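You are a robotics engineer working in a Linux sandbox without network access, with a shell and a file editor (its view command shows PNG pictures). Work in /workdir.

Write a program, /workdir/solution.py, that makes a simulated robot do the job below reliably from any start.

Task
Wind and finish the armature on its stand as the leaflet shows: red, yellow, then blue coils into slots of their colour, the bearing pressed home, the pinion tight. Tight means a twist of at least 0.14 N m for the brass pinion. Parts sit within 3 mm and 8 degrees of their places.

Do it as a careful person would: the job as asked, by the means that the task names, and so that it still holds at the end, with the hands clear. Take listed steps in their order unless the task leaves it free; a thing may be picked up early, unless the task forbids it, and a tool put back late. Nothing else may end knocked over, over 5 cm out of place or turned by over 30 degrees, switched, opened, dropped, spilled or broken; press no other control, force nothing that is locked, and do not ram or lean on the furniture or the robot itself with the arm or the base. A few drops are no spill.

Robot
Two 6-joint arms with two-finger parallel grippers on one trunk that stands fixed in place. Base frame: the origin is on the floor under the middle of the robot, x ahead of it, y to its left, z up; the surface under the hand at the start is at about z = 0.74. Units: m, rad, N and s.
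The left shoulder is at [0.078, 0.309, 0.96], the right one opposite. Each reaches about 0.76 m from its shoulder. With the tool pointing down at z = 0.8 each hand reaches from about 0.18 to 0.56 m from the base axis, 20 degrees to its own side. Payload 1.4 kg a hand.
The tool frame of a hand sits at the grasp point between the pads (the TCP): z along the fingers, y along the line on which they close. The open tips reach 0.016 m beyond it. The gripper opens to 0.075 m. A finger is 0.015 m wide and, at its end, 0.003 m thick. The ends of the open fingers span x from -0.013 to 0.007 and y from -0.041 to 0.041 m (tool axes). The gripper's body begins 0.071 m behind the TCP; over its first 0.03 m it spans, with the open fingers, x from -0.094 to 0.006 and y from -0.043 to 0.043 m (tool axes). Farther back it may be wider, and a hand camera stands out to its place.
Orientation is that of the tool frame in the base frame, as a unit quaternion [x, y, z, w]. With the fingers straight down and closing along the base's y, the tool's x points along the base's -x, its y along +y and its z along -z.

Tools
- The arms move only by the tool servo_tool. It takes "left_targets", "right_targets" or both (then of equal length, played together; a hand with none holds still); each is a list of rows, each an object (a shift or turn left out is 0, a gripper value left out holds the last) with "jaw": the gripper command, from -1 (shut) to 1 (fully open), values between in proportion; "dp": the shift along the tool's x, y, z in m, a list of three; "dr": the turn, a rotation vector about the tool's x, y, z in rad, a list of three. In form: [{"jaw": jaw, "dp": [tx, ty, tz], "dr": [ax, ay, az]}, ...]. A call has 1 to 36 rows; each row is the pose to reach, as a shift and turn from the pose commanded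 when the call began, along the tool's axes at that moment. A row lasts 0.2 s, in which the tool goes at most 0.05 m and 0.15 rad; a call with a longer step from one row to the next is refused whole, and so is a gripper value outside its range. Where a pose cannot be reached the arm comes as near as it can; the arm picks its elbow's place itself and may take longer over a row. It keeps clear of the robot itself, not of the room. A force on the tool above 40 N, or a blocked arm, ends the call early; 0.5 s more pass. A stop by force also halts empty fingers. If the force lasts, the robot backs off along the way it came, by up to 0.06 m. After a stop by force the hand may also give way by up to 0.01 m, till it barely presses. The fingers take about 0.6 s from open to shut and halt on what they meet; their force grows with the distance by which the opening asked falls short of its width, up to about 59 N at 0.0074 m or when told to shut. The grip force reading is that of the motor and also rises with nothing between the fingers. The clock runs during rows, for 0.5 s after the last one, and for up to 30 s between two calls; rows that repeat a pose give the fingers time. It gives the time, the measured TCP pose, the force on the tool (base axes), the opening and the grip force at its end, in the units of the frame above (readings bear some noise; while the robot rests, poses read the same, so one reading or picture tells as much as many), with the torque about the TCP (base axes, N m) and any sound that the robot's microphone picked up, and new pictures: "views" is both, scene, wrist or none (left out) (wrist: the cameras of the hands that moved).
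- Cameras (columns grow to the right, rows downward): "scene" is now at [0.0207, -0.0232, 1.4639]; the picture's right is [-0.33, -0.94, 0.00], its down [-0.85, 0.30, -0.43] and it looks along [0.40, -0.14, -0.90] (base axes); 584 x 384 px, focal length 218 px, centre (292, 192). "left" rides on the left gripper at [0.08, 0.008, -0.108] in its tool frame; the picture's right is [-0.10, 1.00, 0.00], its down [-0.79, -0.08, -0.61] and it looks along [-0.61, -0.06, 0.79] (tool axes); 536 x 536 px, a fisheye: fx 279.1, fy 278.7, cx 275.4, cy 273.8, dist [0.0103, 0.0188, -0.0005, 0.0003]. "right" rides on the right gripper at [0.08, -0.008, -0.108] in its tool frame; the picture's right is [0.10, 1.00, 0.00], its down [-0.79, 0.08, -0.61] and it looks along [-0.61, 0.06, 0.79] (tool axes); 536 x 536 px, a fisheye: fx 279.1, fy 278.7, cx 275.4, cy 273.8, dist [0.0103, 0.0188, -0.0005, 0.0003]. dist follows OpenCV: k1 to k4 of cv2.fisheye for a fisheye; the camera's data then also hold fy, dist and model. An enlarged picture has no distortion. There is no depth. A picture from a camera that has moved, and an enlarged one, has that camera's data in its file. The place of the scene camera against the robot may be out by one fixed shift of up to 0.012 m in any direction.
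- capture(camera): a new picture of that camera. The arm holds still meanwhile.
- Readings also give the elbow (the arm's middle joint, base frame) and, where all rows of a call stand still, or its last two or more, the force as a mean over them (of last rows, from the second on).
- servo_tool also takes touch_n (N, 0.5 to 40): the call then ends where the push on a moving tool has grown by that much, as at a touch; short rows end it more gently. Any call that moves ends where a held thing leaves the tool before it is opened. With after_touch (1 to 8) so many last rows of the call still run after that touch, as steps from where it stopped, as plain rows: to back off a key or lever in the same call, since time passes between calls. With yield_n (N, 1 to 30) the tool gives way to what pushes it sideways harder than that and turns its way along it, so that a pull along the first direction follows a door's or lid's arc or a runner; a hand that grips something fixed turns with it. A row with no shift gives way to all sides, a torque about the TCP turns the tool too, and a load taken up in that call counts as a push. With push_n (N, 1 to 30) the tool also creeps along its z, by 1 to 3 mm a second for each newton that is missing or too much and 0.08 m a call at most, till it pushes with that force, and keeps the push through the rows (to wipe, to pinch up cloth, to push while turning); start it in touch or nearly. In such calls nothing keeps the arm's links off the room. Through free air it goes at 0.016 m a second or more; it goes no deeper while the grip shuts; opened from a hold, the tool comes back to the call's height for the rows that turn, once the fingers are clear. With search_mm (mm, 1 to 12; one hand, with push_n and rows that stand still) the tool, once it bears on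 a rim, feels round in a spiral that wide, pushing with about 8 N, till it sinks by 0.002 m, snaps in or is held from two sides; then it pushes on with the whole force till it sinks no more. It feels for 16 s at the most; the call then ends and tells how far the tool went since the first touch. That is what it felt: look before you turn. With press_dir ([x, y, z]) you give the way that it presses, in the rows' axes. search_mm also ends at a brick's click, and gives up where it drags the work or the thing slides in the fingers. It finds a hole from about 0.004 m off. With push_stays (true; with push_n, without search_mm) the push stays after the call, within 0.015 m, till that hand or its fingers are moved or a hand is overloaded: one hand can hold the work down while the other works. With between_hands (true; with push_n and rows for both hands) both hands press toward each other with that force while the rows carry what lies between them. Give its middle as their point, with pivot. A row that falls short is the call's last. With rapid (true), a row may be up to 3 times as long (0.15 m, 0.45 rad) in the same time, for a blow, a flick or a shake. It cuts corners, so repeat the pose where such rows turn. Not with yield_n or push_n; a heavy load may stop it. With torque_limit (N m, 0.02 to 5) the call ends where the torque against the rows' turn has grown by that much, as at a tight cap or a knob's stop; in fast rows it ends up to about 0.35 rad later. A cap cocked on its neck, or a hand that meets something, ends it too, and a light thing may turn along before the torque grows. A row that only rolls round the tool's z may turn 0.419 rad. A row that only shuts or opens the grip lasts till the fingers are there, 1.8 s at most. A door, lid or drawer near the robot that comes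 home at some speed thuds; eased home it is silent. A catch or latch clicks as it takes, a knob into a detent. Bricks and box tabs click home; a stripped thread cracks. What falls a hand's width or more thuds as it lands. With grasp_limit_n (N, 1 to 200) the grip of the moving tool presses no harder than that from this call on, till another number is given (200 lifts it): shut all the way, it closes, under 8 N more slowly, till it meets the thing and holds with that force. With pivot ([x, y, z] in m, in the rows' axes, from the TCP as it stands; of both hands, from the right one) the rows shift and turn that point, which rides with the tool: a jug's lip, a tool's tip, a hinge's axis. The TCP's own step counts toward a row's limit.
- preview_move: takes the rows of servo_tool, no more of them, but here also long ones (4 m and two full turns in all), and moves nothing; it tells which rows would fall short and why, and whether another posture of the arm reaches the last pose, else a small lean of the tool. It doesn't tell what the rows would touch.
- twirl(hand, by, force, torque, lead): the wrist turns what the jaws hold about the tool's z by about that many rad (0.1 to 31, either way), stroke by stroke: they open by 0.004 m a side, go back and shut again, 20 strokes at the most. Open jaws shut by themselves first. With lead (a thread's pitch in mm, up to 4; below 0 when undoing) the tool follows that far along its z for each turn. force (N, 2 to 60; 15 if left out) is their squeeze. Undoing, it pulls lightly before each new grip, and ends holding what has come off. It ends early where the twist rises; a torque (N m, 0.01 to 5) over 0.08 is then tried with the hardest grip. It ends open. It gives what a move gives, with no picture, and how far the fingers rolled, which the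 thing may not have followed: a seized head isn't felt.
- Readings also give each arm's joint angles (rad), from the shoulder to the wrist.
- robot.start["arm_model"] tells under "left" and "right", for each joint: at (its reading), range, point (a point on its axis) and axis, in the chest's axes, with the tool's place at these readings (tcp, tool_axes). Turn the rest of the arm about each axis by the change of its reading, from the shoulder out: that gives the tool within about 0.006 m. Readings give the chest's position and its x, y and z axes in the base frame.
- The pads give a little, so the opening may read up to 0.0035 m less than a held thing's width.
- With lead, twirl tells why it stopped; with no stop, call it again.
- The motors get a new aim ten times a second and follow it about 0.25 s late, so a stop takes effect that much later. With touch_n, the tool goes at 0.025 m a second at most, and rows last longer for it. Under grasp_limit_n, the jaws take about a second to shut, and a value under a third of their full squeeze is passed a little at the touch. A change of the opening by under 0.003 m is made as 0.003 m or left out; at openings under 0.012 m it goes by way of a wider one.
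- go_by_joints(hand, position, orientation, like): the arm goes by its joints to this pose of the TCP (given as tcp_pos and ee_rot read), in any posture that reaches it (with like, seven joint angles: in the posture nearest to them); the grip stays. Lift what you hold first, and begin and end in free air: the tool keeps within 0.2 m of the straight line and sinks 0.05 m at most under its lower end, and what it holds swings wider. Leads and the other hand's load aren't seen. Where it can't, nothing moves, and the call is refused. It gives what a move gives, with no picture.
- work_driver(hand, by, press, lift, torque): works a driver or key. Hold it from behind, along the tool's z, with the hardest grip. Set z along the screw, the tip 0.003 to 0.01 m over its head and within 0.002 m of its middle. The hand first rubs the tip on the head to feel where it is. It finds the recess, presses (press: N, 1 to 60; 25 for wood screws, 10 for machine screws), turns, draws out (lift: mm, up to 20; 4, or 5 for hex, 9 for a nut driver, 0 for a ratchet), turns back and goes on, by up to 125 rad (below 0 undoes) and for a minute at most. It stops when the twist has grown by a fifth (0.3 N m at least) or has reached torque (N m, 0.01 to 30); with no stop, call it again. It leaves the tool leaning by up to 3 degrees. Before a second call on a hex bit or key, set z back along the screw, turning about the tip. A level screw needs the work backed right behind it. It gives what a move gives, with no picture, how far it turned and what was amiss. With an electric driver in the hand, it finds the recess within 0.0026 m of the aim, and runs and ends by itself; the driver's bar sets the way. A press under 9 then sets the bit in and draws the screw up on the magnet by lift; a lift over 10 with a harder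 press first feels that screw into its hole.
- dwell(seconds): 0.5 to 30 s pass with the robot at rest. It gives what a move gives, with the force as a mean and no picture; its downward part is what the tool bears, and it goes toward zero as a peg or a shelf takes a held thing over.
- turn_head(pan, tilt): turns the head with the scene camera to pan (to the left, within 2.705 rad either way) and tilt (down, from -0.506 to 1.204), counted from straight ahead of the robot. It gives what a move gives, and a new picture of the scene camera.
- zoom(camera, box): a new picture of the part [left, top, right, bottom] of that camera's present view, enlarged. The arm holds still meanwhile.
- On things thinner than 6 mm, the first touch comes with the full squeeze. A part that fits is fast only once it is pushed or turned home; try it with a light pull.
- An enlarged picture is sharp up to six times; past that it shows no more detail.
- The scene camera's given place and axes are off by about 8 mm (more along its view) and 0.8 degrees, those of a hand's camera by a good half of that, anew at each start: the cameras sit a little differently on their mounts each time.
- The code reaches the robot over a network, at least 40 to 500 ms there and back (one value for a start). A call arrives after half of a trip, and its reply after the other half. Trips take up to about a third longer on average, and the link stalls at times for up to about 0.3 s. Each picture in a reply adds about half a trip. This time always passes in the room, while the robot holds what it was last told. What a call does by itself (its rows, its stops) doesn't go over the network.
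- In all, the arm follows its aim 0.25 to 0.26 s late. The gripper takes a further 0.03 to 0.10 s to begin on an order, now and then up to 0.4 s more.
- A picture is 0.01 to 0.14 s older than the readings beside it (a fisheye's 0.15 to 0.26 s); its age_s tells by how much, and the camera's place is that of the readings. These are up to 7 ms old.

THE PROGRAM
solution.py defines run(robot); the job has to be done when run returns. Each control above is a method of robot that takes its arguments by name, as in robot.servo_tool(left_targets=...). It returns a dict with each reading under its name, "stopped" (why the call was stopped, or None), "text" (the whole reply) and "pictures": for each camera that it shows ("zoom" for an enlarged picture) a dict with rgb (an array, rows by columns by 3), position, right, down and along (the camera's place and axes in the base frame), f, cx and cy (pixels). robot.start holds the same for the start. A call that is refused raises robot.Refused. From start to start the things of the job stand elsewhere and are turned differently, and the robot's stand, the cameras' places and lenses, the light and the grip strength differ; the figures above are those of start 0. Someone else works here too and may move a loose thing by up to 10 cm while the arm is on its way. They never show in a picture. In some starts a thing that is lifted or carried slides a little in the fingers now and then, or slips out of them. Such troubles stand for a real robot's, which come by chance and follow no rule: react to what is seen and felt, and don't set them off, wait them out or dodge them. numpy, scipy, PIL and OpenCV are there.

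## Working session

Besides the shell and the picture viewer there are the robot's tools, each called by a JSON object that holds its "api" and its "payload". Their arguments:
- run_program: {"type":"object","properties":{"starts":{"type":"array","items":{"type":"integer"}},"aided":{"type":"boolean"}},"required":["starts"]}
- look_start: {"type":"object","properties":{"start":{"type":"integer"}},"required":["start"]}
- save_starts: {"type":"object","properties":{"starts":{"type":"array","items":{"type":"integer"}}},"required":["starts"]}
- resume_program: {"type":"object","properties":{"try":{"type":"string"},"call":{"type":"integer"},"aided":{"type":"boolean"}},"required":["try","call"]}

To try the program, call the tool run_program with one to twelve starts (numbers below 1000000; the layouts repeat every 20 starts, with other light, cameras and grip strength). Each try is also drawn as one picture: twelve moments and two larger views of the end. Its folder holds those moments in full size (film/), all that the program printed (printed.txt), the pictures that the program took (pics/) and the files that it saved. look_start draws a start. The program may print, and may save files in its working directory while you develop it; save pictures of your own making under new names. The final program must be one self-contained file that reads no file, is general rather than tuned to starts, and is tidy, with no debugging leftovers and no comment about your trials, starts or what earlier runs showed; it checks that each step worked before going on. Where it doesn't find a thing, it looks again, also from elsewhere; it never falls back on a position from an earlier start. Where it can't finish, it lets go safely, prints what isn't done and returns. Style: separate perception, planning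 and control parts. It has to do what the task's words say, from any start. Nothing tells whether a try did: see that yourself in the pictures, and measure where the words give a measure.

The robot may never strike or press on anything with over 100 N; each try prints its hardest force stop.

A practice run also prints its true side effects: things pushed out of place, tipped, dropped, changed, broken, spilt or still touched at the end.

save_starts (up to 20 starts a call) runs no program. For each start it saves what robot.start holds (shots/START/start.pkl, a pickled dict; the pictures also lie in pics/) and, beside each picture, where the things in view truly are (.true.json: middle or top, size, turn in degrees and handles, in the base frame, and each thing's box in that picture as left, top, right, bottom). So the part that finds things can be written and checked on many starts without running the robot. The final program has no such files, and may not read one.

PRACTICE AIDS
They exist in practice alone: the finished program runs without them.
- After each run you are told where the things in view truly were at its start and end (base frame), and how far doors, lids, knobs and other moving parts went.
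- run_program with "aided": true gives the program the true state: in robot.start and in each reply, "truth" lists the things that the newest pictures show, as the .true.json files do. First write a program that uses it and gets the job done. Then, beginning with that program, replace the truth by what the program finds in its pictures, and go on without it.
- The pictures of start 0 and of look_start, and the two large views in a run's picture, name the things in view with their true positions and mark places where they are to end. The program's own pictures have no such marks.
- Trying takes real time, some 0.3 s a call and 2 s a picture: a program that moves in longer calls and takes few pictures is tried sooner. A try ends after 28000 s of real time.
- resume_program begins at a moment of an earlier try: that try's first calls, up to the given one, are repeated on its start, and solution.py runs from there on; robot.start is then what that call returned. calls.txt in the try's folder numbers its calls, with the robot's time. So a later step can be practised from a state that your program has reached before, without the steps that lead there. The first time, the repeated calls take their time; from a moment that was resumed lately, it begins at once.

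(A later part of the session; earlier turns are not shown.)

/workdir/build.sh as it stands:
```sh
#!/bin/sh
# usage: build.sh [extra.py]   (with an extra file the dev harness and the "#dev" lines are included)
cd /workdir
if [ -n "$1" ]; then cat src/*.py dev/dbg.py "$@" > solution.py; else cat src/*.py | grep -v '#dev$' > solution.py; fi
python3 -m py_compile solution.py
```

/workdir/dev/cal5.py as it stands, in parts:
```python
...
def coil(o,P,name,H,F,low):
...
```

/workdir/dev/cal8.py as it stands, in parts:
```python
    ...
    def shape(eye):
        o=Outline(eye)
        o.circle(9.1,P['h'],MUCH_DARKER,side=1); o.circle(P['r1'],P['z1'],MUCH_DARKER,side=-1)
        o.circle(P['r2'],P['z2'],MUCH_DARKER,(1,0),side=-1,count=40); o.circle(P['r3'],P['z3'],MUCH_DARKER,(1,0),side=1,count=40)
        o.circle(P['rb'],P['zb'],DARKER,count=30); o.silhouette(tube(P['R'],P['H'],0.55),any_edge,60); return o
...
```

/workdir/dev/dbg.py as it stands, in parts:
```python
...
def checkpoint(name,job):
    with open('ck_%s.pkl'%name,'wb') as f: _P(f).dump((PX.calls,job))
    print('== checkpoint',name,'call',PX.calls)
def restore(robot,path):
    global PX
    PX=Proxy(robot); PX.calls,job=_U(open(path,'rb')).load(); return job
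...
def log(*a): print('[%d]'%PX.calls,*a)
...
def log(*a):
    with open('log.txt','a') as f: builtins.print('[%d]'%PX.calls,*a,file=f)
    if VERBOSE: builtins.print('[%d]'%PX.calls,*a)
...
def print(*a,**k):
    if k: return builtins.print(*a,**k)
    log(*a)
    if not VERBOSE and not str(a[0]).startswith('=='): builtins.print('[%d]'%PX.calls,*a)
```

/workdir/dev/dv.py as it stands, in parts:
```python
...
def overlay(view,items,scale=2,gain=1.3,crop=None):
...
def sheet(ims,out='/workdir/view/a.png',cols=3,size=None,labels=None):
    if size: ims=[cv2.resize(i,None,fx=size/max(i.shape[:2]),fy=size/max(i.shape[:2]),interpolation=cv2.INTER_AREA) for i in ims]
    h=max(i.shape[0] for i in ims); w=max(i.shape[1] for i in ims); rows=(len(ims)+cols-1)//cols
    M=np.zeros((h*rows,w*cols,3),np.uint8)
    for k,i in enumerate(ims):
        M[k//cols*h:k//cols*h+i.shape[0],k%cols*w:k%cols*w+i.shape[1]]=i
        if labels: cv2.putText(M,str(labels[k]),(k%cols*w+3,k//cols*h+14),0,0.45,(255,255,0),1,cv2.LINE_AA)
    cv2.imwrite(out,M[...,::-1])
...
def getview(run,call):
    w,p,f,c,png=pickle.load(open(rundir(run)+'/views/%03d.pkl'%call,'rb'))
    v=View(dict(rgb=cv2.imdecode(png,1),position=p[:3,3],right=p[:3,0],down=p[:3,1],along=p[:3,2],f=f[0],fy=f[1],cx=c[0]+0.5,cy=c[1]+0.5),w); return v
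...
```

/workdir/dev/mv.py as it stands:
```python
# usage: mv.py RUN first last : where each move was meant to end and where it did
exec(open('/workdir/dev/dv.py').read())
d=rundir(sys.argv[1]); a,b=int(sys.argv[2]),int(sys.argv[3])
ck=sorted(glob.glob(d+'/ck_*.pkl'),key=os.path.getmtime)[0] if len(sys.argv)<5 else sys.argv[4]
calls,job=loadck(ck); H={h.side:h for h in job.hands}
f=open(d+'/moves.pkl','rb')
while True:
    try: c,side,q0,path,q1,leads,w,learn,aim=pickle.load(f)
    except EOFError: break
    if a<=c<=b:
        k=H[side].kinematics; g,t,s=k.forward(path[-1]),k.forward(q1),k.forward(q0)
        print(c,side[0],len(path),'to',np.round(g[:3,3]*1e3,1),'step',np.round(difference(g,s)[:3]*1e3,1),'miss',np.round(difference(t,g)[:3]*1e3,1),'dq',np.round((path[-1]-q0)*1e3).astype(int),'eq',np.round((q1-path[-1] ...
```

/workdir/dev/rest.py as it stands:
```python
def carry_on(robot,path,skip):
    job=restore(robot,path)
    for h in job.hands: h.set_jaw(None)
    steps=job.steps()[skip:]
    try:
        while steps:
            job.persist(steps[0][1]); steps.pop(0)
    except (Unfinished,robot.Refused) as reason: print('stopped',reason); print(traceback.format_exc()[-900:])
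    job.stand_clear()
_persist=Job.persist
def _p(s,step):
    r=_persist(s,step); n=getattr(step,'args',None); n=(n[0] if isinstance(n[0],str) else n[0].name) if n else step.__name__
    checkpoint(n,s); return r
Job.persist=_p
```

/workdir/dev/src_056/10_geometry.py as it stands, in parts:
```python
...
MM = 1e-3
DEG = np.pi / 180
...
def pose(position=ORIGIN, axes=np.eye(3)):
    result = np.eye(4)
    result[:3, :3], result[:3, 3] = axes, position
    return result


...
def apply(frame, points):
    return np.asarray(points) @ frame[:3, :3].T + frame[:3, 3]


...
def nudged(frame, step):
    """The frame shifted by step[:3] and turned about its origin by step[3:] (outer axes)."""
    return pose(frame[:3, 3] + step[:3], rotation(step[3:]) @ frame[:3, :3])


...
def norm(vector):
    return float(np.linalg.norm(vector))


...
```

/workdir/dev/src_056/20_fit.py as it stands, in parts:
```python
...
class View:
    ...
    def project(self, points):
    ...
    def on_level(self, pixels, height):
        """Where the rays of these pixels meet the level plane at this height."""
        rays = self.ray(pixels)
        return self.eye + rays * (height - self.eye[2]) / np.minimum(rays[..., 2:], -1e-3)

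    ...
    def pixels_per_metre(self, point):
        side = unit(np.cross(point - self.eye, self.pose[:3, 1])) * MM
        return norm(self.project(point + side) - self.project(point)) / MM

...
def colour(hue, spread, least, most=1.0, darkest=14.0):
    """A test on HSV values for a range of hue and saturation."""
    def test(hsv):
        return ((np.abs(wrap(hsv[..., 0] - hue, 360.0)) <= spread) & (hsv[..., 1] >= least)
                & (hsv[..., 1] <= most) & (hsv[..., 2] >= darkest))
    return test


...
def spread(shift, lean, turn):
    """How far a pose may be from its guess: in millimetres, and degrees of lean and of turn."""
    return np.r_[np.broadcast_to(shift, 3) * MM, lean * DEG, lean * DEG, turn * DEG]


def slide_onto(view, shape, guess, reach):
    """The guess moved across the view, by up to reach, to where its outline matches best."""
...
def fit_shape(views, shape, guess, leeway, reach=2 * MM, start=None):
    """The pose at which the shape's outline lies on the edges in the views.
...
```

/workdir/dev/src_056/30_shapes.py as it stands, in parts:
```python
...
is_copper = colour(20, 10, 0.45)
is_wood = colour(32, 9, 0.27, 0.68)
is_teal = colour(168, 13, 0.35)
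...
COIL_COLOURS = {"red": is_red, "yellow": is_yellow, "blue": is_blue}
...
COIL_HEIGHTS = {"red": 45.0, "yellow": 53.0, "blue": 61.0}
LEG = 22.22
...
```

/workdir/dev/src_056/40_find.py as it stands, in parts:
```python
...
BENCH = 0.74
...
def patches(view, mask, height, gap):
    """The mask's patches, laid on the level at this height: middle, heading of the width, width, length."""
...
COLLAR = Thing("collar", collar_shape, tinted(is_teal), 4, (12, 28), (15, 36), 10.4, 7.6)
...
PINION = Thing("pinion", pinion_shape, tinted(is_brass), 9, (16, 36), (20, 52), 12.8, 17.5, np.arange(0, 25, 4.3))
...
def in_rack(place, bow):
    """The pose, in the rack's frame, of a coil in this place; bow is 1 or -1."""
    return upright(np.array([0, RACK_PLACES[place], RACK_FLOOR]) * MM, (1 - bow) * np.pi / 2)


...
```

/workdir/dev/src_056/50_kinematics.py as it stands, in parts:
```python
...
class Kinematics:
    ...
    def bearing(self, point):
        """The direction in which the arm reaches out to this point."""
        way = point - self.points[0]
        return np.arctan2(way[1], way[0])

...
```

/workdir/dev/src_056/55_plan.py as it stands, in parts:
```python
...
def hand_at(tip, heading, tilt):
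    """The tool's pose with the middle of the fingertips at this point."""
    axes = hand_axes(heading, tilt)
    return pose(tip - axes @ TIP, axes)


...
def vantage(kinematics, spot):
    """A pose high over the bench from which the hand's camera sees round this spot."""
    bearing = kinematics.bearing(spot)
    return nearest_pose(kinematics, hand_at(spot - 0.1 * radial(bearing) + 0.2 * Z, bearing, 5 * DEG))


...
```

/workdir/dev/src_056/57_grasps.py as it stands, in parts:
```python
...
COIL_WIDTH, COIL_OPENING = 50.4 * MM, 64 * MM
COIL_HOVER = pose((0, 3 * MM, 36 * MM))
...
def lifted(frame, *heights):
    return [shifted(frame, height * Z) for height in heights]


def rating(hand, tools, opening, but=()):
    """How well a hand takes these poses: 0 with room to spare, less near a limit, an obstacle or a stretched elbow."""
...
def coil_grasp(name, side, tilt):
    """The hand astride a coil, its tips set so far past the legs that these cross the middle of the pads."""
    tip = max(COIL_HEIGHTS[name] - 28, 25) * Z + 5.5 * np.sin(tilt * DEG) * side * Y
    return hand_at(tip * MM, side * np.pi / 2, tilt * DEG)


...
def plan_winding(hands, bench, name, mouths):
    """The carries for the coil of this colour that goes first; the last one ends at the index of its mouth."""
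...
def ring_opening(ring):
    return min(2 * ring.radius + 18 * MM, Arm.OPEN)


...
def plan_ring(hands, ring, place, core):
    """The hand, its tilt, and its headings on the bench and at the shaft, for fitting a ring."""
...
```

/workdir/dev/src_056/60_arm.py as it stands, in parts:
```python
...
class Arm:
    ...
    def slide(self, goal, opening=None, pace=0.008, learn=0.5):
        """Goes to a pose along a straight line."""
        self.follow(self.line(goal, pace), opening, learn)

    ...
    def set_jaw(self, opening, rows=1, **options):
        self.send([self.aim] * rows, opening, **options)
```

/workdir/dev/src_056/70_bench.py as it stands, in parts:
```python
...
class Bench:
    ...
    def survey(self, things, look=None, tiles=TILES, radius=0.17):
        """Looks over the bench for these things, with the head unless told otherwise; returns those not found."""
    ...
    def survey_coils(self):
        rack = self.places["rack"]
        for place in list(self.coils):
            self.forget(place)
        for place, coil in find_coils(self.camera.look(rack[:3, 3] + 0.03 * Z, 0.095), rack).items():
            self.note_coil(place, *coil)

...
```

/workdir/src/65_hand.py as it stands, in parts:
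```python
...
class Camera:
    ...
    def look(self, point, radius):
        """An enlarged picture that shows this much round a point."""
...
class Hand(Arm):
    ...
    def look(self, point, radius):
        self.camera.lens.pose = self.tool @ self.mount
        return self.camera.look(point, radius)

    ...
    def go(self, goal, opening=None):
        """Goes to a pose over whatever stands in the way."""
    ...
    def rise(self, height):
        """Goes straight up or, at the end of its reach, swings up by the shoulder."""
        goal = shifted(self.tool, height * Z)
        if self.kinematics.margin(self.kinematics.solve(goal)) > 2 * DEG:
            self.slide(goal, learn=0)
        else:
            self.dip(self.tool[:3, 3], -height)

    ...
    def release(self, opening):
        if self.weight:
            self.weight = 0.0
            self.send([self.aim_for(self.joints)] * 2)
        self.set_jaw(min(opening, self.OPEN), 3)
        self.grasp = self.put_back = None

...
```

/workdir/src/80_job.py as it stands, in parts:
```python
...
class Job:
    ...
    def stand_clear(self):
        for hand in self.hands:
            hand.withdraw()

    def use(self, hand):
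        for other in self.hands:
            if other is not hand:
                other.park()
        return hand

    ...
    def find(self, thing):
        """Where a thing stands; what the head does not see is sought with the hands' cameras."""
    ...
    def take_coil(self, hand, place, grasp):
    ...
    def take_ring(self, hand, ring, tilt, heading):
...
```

```bash
cd /workdir && python3 - <<'E'
import cv2,glob,numpy as np
ims=[]
for r in ('040_start11','046_start36','051_start50','054_start54','045_start30','051_start41'):
    f=cv2.imread('runs/%s/film.png'%r); print(r,f.shape)
    h,w=f.shape[:2]
    ims.append(f)
cv2.imwrite('view/a.png',cv2.resize(ims[0],None,fx=0.7,fy=0.7,interpolation=cv2.INTER_AREA))
E
for r in 040_start11 046_start36; do grep -E "^ *(10[4-9]|11[0-4]) " runs/$r/calls.txt | tr '\n' ';'; echo; done; python3 dev/mv.py 040_start11 100 108 | cut -c1-150;  python3 dev/mv.py 046_start36 106 114 | cut -c1-150
```

```text
040_start11 (1000, 1280, 3)
046_start36 (1000, 1280, 3)
051_start50 (1000, 1280, 3)
054_start54 (1000, 1280, 3)
045_start30 (1000, 1280, 3)
051_start41 (1000, 1280, 3)
104 236.6 s servo_tool;105 239.3 s servo_tool;106 245.1 s servo_tool;107 246.2 s servo_tool;108 247.9 s servo_tool;109 250.8 s servo_tool;110 258.0 s servo_tool;111 258.4 s zoom;112 259.0 s zoom;113 259.6 s zoom;114 260.2 s zoom;
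104 184.3 s zoom;105 186.6 s servo_tool;106 186.7 s zoom;107 188.6 s servo_tool;108 190.6 s servo_tool;109 192.9 s servo_tool;110 198.7 s servo_tool;111 198.8 s zoom;112 202.3 s servo_tool;113 203.1 s servo_tool;114 204.4 s servo_tool;
101 r 5 to [510.9 115.1 805.3] step [  9.6   2.2 -19.9] miss [-0.1  1.2  1. ] dq [ -1  81 -85   7  23   5] eq [ 1 -1  0 -3 -2  2] q3 0.77
103 r 4 to [510.9 114.5 793.4] step [  0.1  -1.8 -12.9] miss [-1.2 -2.1 -5. ] dq [ -5  -1  57 -62  -8   4] eq [-2  9 -2  6  1  1] q3 0.83
105 r 6 to [509.7 112.  818.3] step [-0. -0. 30.] miss [ -4.4  -3.1 -12.7] dq [  0 -33 -56  89   0   0] eq [ 0 15 13 -2  0  2] q3 0.79
106 r 24 to [467.3 -96.6 927.9] step [ -38.1 -205.5  122.3] miss [11.5 13.5  4.3] dq [-300 -884 1019 -273  101  207] eq [  19   61 -100   48   -4  -20
107 r 3 to [487.6 118.  794.7] step [ -1.4  -0.7 -13. ] miss [ 0.2  0.1 -0.6] dq [ -2  19  15 -26  -9  -1] eq [-1 -1  6 -8 -3  0] q3 0.94
109 r 6 to [488.  118.5 824.3] step [-0. -0. 30.] miss [-0.6 -0.3 -2.3] dq [  0 -37 -49  86   0   0] eq [  0  -3  16 -14   0   0] q3 0.90
110 r 22 to [448.7 -97.3 927.3] step [ -38.7 -215.5  105.3] miss [-0.8 -0.6  1.6] dq [-318 -843  979 -248   92  193] eq [-1 -6  1  4 -1 -3] q3 1.88
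112 r 10 to [443.4 -97.7 910.2] step [ -4.4   0.3 -18.6] miss [0.7 0.1 2.3] dq [  10  -24  135 -178   37   98] eq [-1 -4 -2  1 -1  0] q3 2.02
```

View /workdir/view/a.png

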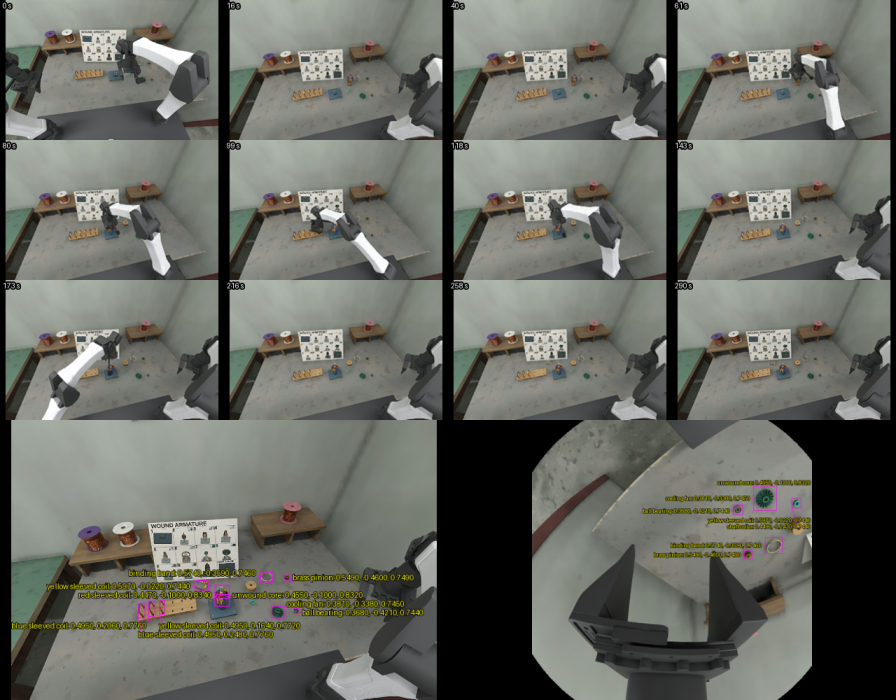

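```bash
cd /workdir && grep checkpoint runs/056_start63/log.txt runs/056_start66/log.txt runs/056_start70/log.txt | grep "mount_core\|red\|bearing" ; cat > dev/drop.py <<'E'
def drop_coil(job,place,where=None):
    b=job.bench; name,bow=b.coils[place]; coil=b.places['rack']@in_rack(place,bow)
    opts=[(rating(h,lifted(coil@coil_grasp(name,s,t),0,0.02,0.055),COIL_OPENING,(place,'rack')),i,s,t) for i,h in enumerate(job.hands) for s in (1,-1) for t in (20,28,36)]
    if where=='core':
        c=plan_winding(job.hands,b,name,job.mouths[name])[0]; hand=job.use(c.hand); job.take_coil(hand,c.place,c.grasp)
        hand.go(b.places['core']@job.mouths[name][0 if not isinstance(c.into,int) else c.into]@COIL_HOVER@hand.grasp)
    else:
        _,i,s,t=max(opts); hand=job.use(job.hands[i]); job.take_coil(hand,place,coil_grasp(name,s,t))
        if where is not None:
            hand.rise(0.05); hand.go(pose(np.array(where),hand.tool[:3,:3]))
    hand.release(COIL_OPENING); hand.rise(0.04)
def drop_ring(job,ring,height):
    hand,tilt,a,b=plan_ring(job.hands,ring,job.find(ring),job.bench.places['core'])
    job.take_ring(job.use(hand),ring,tilt,a)
    if height: hand.rise(height)
    hand.release(ring_opening(ring)); hand.rise(0.04)
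def record(job,spots):
    job.stand_clear(); b=job.bench
    for x,y in b.TILES[:3]: b.camera.look(np.array([x,y,BENCH]),0.17); log('head',x,y)
    seen_={}
    for x,y in spots:
        hand=job.left if y>0 else job.right
        job.use(hand).go(vantage(hand.kinematics,np.array([x,y,BENCH]))); hand.look(np.array([x,y,BENCH]),0.13); log('hand',x,y)
    job.stand_clear(); checkpoint('dropped',job)
E
cat > dev/e38.py <<'E'
def run(robot):
    job=restore(robot,'/workdir/runs/056_start63/ck_mount_core.pkl')
    for h in job.hands: h.set_jaw(None)
    drop_coil(job,4); drop_coil(job,2,(0.42,0.03,0.95)); drop_coil(job,0,'core')
    drop_ring(job,PINION,0); drop_ring(job,COLLAR,0.05)
    record(job,[(0.5,0.2),(0.42,0.05),(0.5,-0.08),(0.58,-0.42)])
E
./build.sh dev/rest.py dev/drop.py dev/e38.py
```

```text
runs/056_start63/log.txt:[70] == checkpoint mount_core call 70
runs/056_start63/log.txt:[122] == checkpoint red call 122
runs/056_start63/log.txt:[438] == checkpoint bearing call 438
runs/056_start66/log.txt:[65] == checkpoint mount_core call 65
runs/056_start66/log.txt:[114] == checkpoint red call 114
runs/056_start66/log.txt:[410] == checkpoint bearing call 410
runs/056_start70/log.txt:[65] == checkpoint mount_core call 65
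runs/056_start70/log.txt:[119] == checkpoint red call 119
runs/056_start70/log.txt:[470] == checkpoint bearing call 470
```

{"api": "resume_program", "payload": {"try": "056_start63", "call": 70}}

```text
start 63: the program ran to its end; ended at 289 s after 86 calls; force stops 0; side effects: none; picture: runs/057_start63/film.png
truly, at the start (base frame, m): unwound core middle [0.53, -0.26, 0.828], turned -70.0 degrees; red sleeved coil middle [0.495, 0.038, 0.768], turned 0.0 degrees; red sleeved coil middle [0.495, 0.08, 0.768], turned 0.0 degrees; yellow sleeved coil middle [0.495, 0.122, 0.772], turned 0.0 degrees; yellow sleeved coil middle [0.495, 0.164, 0.772], turned 0.0 degrees; blue sleeved coil middle [0.495, 0.206, 0.776], turned 0.0 degrees; blue sleeved coil middle [0.495, 0.248, 0.776], turned 0.0 degrees; binding band middle [0.549, -0.379, 0.746], turned -127.0 degrees; shaft collar middle [0.323, -0.123, 0.744], turned -88.0 degrees; cooling fan middle [0.375, -0.261, 0.745], turned -71.0 degrees; ball bearing middle [0.364, -0.346, 0.744], turned -111.0 degrees; brass pinion middle [0.625, -0.439, 0.749], turned -65.0 degrees
truly, at the end (base frame, m): unwound core middle [0.455, -0.1, 0.832], turned -90.0 degrees; red sleeved coil middle [0.204, -0.087, 0.743], turned 83.0 degrees; red sleeved coil middle [0.495, 0.08, 0.768], turned 0.0 degrees; yellow sleeved coil middle [0.213, 0.142, 0.743], turned 152.0 degrees; yellow sleeved coil middle [0.495, 0.164, 0.772], turned 0.0 degrees; blue sleeved coil middle [0.495, 0.207, 0.776], turned 0.0 degrees; blue sleeved coil middle [0.495, 0.248, 0.776], turned 0.0 degrees; binding band middle [0.549, -0.379, 0.746], turned -127.0 degrees; shaft collar middle [0.344, -0.109,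 0.744], turned -88.0 degrees; cooling fan middle [0.375, -0.261, 0.745], turned -71.0 degrees; ball bearing middle [0.364, -0.346, 0.744], turned -111.0 degrees; brass pinion middle [0.626, -0.439, 0.749], turned -65.0 degrees
[96]    [96] heard thud
[109]    [109] heard thud
[135]    [135] heard thud
```

```bash
cd /workdir && grep -E "head|hand 0|checkpoint" runs/057_start63/log.txt | tail -9; python3 - <<'E'
exec(open('/workdir/dev/dv.py').read())
f=cv2.imread('runs/057_start63/film.png')[600:,:640][...,::-1]
vs=sorted(glob.glob('runs/057_start63/views/*.pkl'))[-7:]
ims=[f]+[np.clip(getview('057',int(v[-7:-4])).rgb*1.2,0,255).astype(np.uint8) for v in (vs[1],vs[4],vs[5])]
sheet(ims,cols=2,size=560)
E
```

```text
[133]   in hand 0.61 [-0.4 -0.2 -0.2] [ 0.6 -0.5  0.2]
[141] head 0.47 -0.3
[142] head 0.47 -0.02
[143] head 0.47 0.2
[145] hand 0.5 0.2
[147] hand 0.42 0.05
[150] hand 0.5 -0.08
[152] hand 0.58 -0.42
[156] == checkpoint dropped call 156
```

View /workdir/view/a.png

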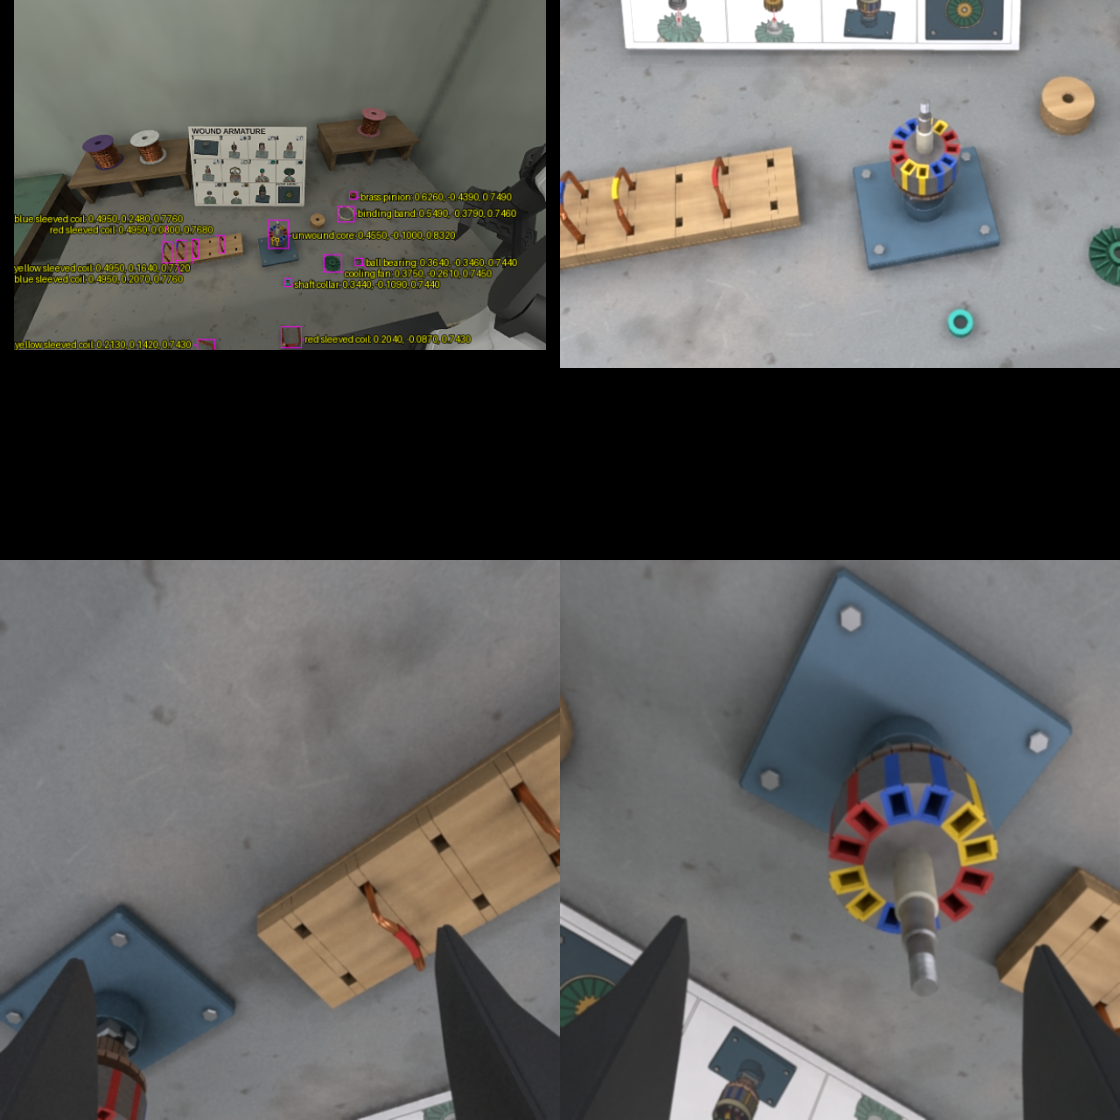

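```bash
cd /workdir && cat >> dev/drop.py <<'E'
def topple_coil(job,place,shift,turn=0):
    b=job.bench; name,bow=b.coils[place]; coil=b.places['rack']@in_rack(place,bow)
    opts=[(rating(h,lifted(coil@coil_grasp(name,s,t),0,0.02,0.055),COIL_OPENING,(place,'rack')),i,s,t) for i,h in enumerate(job.hands) for s in (1,-1) for t in (20,28,36)]
    _,i,s,t=max(opts); hand=job.use(job.hands[i]); job.take_coil(hand,place,coil_grasp(name,s,t))
    hand.slide(nudged(hand.tool,np.r_[np.array(shift)*MM,0,0,turn*DEG]))
    hand.release(COIL_OPENING); hand.rise(0.05)
def topple_ring(job,ring,tilt):
    p=job.find(ring)[:3,3]; hand=job.use(job.right); h=hand.kinematics.bearing(p)+75*DEG
    job.take_ring(hand,ring,45*DEG,h); hand.rise(0.02)
    hand.go(hand_at(p+0.06*Z,h,tilt*DEG)); hand.slide(hand_at(p+0.018*Z,h,tilt*DEG))
    hand.release(ring_opening(ring)); hand.rise(0.04)
E
cat > dev/e39.py <<'E'
def run(robot):
    job=restore(robot,'/workdir/runs/057_start63/ck_dropped.pkl')
    for h in job.hands: h.set_jaw(None)
    job.bench.survey_coils(); job.bench.survey([PINION,COLLAR])
    topple_coil(job,1,(6,5,0),10); topple_coil(job,3,(0,7,0)); topple_coil(job,5,(-8,-6,0),-15)
    try: topple_ring(job,PINION,-25)
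    except Unfinished as e: print(e); job.stand_clear()
    record(job,[(0.25,0.15),(0.5,0.22),(0.45,0.08),(0.25,-0.1),(0.58,-0.42)])
E
./build.sh dev/rest.py dev/drop.py dev/e39.py
```

```text
(no output)
```

{"api": "resume_program", "payload": {"try": "057_start63", "call": 156}}

```text
start 63: the program ran to its end; ended at 428 s after 67 calls; force stops 0; side effects: none; picture: runs/058_start63/film.png
truly, at the start (base frame, m): unwound core middle [0.53, -0.26, 0.828], turned -70.0 degrees; red sleeved coil middle [0.495, 0.038, 0.768], turned 0.0 degrees; red sleeved coil middle [0.495, 0.08, 0.768], turned 0.0 degrees; yellow sleeved coil middle [0.495, 0.122, 0.772], turned 0.0 degrees; yellow sleeved coil middle [0.495, 0.164, 0.772], turned 0.0 degrees; blue sleeved coil middle [0.495, 0.206, 0.776], turned 0.0 degrees; blue sleeved coil middle [0.495, 0.248, 0.776], turned 0.0 degrees; binding band middle [0.549, -0.379, 0.746], turned -127.0 degrees; shaft collar middle [0.323, -0.123, 0.744], turned -88.0 degrees; cooling fan middle [0.375, -0.261, 0.745], turned -71.0 degrees; ball bearing middle [0.364, -0.346, 0.744], turned -111.0 degrees; brass pinion middle [0.625, -0.439, 0.749], turned -65.0 degrees
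truly, at the end (base frame, m): unwound core middle [0.455, -0.1, 0.832], turned -90.0 degrees; red sleeved coil middle [0.163, -0.172, 0.743], turned -87.0 degrees; red sleeved coil middle [0.498, 0.095, 0.765], turned 10.0 degrees; yellow sleeved coil middle [0.213, 0.142, 0.743], turned 152.0 degrees; yellow sleeved coil middle [0.5, 0.166, 0.765], turned 5.0 degrees; blue sleeved coil middle [0.496, 0.207, 0.776], turned 0.0 degrees; blue sleeved coil middle [0.512, 0.274, 0.753], turned 3.0 degrees; binding band middle [0.549, -0.379, 0.746], turned -127.0 degrees; shaft collar middle [0.329, -0.12, 0.744], turned -83.0 degrees; cooling fan middle [0.375, -0.261, 0.745], turned -71.0 degrees; ball bearing middle [0.364, -0.346, 0.744], turned -111.0 degrees; brass pinion middle [0.625, -0.438, 0.749], turned -64.0 degrees
[201] the right arm cannot reach [ 0.59 -0.43  0.8 ]
```

```bash
cd /workdir && grep -E "head|hand 0|checkpoint" runs/058_start63/log.txt | tail -9 | tr '\n' ' '; python3 - <<'E'
exec(open('/workdir/dev/dv.py').read())
vs=sorted(glob.glob('runs/058_start63/views/*.pkl'))[-8:]
ims=[np.clip(getview('058',int(v[-7:-4])).rgb*1.2,0,255).astype(np.uint8) for v in vs[2:]]
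sheet(ims,cols=3,size=420,labels=[v[-7:-4] for v in vs[2:]])
E
```

```text
[206] head 0.47 -0.3 [207] head 0.47 -0.02 [208] head 0.47 0.2 [210] hand 0.25 0.15 [212] hand 0.5 0.22 [214] hand 0.45 0.08 [217] hand 0.25 -0.1 [219] hand 0.58 -0.42 [223] == checkpoint dropped call 223 
```

View /workdir/view/a.png

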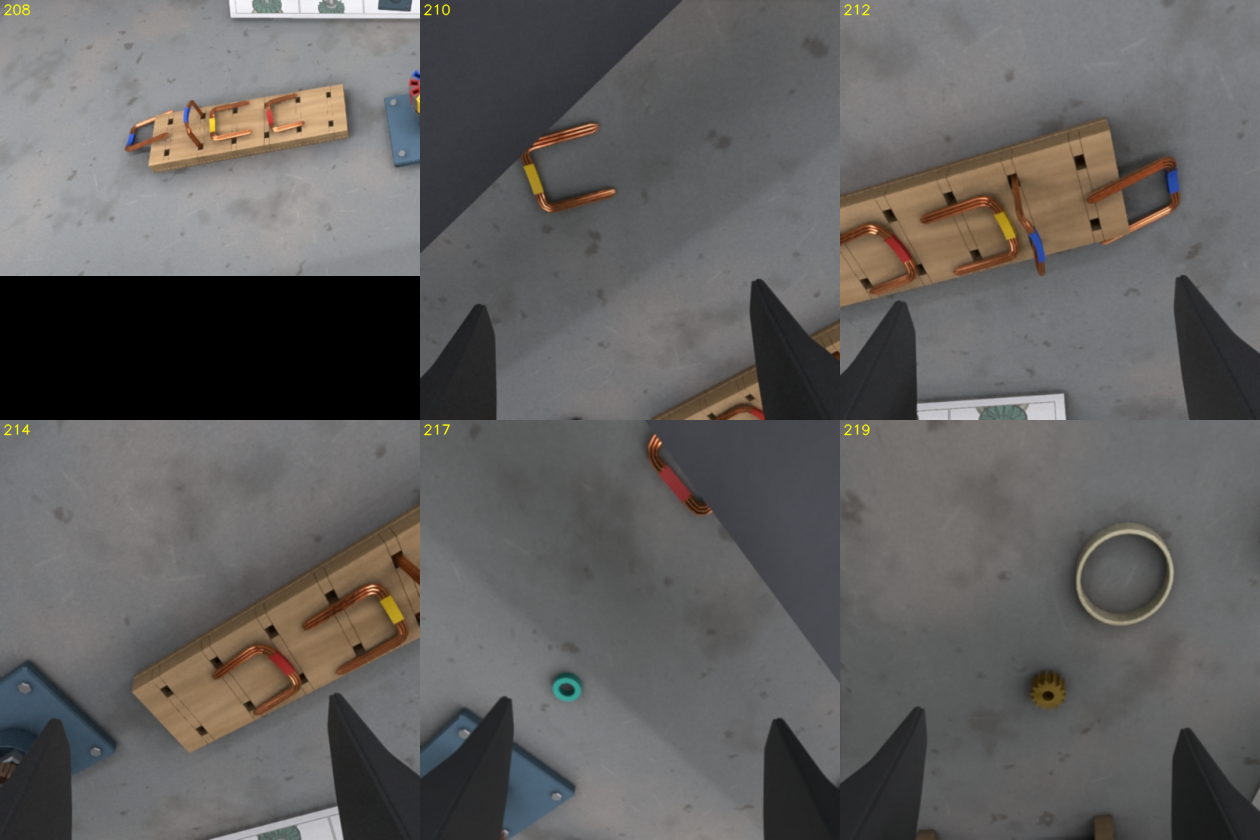

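```bash
cd /workdir && ls runs/057_start63/film runs/058_start63/film | tr '\n' ' '; python3 - <<'E'
exec(open('/workdir/dev/dv.py').read())
fs=sorted(glob.glob('runs/057_start63/film/*.png'))[4:]+sorted(glob.glob('runs/058_start63/film/*.png'))[5::2]
ims=[]
for f in fs:
    i=cv2.imread(f)[...,::-1]; h,w=i.shape[:2]; ims.append(np.clip(i[int(h*.5):,int(w*.2):int(w*.75)]*1.5,0,255).astype(np.uint8))
print(ims[0].shape)
sheet(ims,cols=4,size=320,labels=[f.split('/')[-1] for f in fs])
E
```

```text
runs/057_start63/film: 00_0s.png 01_22s.png 02_47s.png 03_67s.png 04_84s.png 05_107s.png 06_120s.png 07_142s.png 08_174s.png 09_211s.png 10_252s.png 11_289s.png  runs/058_start63/film: 00_87s.png 01_107s.png 02_127s.png 03_142s.png 04_163s.png 05_199s.png 06_225s.png 07_270s.png 08_301s.png 09_335s.png 10_398s.png 11_428s.png (200, 352, 3)
```

View /workdir/view/a.png

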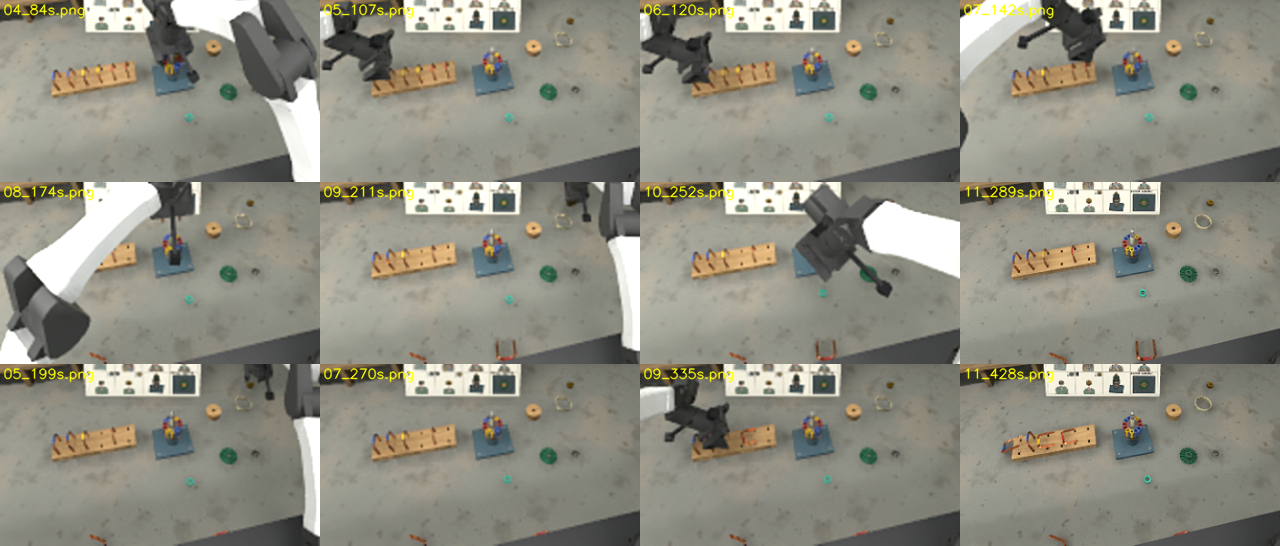

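```bash
cd /workdir && cat > src/45_fallen.py <<'E'
# ======================================================================================
# Perception: things that have fallen and may lie any way up
# ======================================================================================

def fallen_coils(name, view):
    """Groups of poses in which a coil's wire lies on copper, one group for each patch of its sleeve's colour."""
    top = COIL_HEIGHTS[name] - 3.4
    half = np.vstack([np.linspace((LEG, 0, 2), (LEG, 0, top - 6), 9), [(LEG - 2.5, 0, top - 1.5), (14, 2, top), (7, 4, top)]])
    wire = (np.vstack([half, half[::-1] * (-1, 1, 1)]) - (0, 4.4, top)) * MM
    turns = Rotation.from_euler("yxz", list(product(range(-30, 31, 15), range(0, 360, 15), range(0, 360, 6))), True).as_matrix()
    sleeves = COIL_COLOURS[name](view.hsv)
    mask = cv2.dilate((sleeves | is_wire(view.hsv)).astype(np.uint8), np.ones((3, 3), np.uint8)) * 2.0 - 1
    spokes = np.einsum("tij,pj->tpi", turns, wire)
    for middle, _, _, length in patches(view, sleeves, BENCH, 1 * MM):
        group = []
        for level in np.array([3, 14, 26, 40, 55]) * MM if 8 * MM < length < 36 * MM else ():
            sleeve = view.on_level(view.project(np.r_[middle, BENCH]), BENCH + level)
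            pixels = np.clip(view.project(sleeve + spokes), 0, view.size - 1)
            on_wire = mask[pixels[..., 1].round().astype(int), pixels[..., 0].round().astype(int)]
            runs = np.linalg.norm(np.diff(pixels, axis=1), axis=-1) / view.pixels_per_metre(sleeve)
            scores = (runs * np.minimum(on_wire[:, 1:], on_wire[:, :-1])).sum(1) / (2 * (top + 12) * MM)
            scores[level + spokes[..., 2].min(1) < -10 * MM] = 0
            for bow in (1, -1):
                best = (scores * (bow * turns[:, :, 1] @ (view.eye - sleeve) > 0)).argmax()
                if scores[best] > 0.3:
                    group.append(pose(sleeve, turns[best]) @ pose(np.array([0, -4.4, -top]) * MM))
        if group:
            yield group


def best_fit(view, shape, guesses):
    """The best of the fits that start from these rough poses."""
    starts = sorted((slide_onto(view, shape, guess, 3 * MM) for guess in guesses), key=lambda match: -match[1])
    rough = [fit_shape([view], shape, start, spread(10, 10, 10), 4 * MM).pose for start, _ in starts[:8]]
    return max((fit_shape([view], shape, start, spread(10, 10, 10), 1.5 * MM) for start in rough), key=lambda fit: fit.share)


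E
sed -i 's/^is_wood = /is_wire = colour(18, 8, 0.5)\nis_wood = /' src/30_shapes.py
cat > dev/t.py <<'E'
exec(open('/workdir/dev/dv.py').read())
import time
ims=[]
for c in (210,212,214):
    v=getview('058',c); items=[]
    for name in COIL_COLOURS:
        t0=time.time()
        for g in fallen_coils(name,v):
            sh=partial(coil_shape,name,0); f=best_fit(v,sh,g)
            print(c,name,len(g),'%.2f'%f.share,apply(f.pose,COIL_HEIGHTS[name]/2*MM*Z),'x',f.pose[:3,0],'z',f.pose[:3,2],'y',f.pose[:3,1],'%.1fs'%(time.time()-t0)); items.append((sh,f.pose))
    ims.append(overlay(v,items,1)); m=(is_wire(v.hsv)*255).astype(np.uint8); ims.append(np.dstack([m]*3))
sheet(ims[::2]+ims[1::2],cols=3,size=420)
E
python3 dev/t.py
```

```text
210 red 9 0.71 [0.462 0.107 0.769] x [ 0.995  0.092 -0.043] z [-0.084  0.983  0.162] y [-0.057  0.158 -0.986] 0.4s
210 yellow 10 0.89 [0.189 0.149 0.738] x [-0.882  0.471 -0.017] z [-0.47  -0.877  0.096] y [-0.03  -0.093 -0.995] 0.5s
212 red 10 0.89 [0.472 0.104 0.766] x [ 0.985  0.175 -0.013] z [-0.172  0.978  0.12 ] y [-0.034  0.116 -0.993] 0.5s
212 yellow 10 0.81 [0.476 0.173 0.764] x [ 0.996  0.091 -0.001] z [-0.091  0.991  0.096] y [-0.009  0.096 -0.995] 0.5s
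212 blue 1 0.44 [0.464 0.213 0.781] x [ 0.988 -0.049 -0.144] z [0.149 0.117 0.982] y [ 0.031  0.992 -0.123] 0.2s
212 blue 3 0.68 [0.486 0.284 0.756] x [ 0.949 -0.04  -0.314] z [-0.057  0.954 -0.295] y [-0.311 -0.297 -0.903] 0.4s
214 red 10 0.92 [0.476 0.104 0.763] x [0.985 0.173 0.001] z [-0.171  0.978  0.115] y [-0.019  0.114 -0.993] 0.5s
214 yellow 10 0.87 [0.478 0.175 0.763] x [0.996 0.092 0.013] z [-0.093  0.991  0.094] y [ 0.004  0.095 -0.996] 0.5s
```

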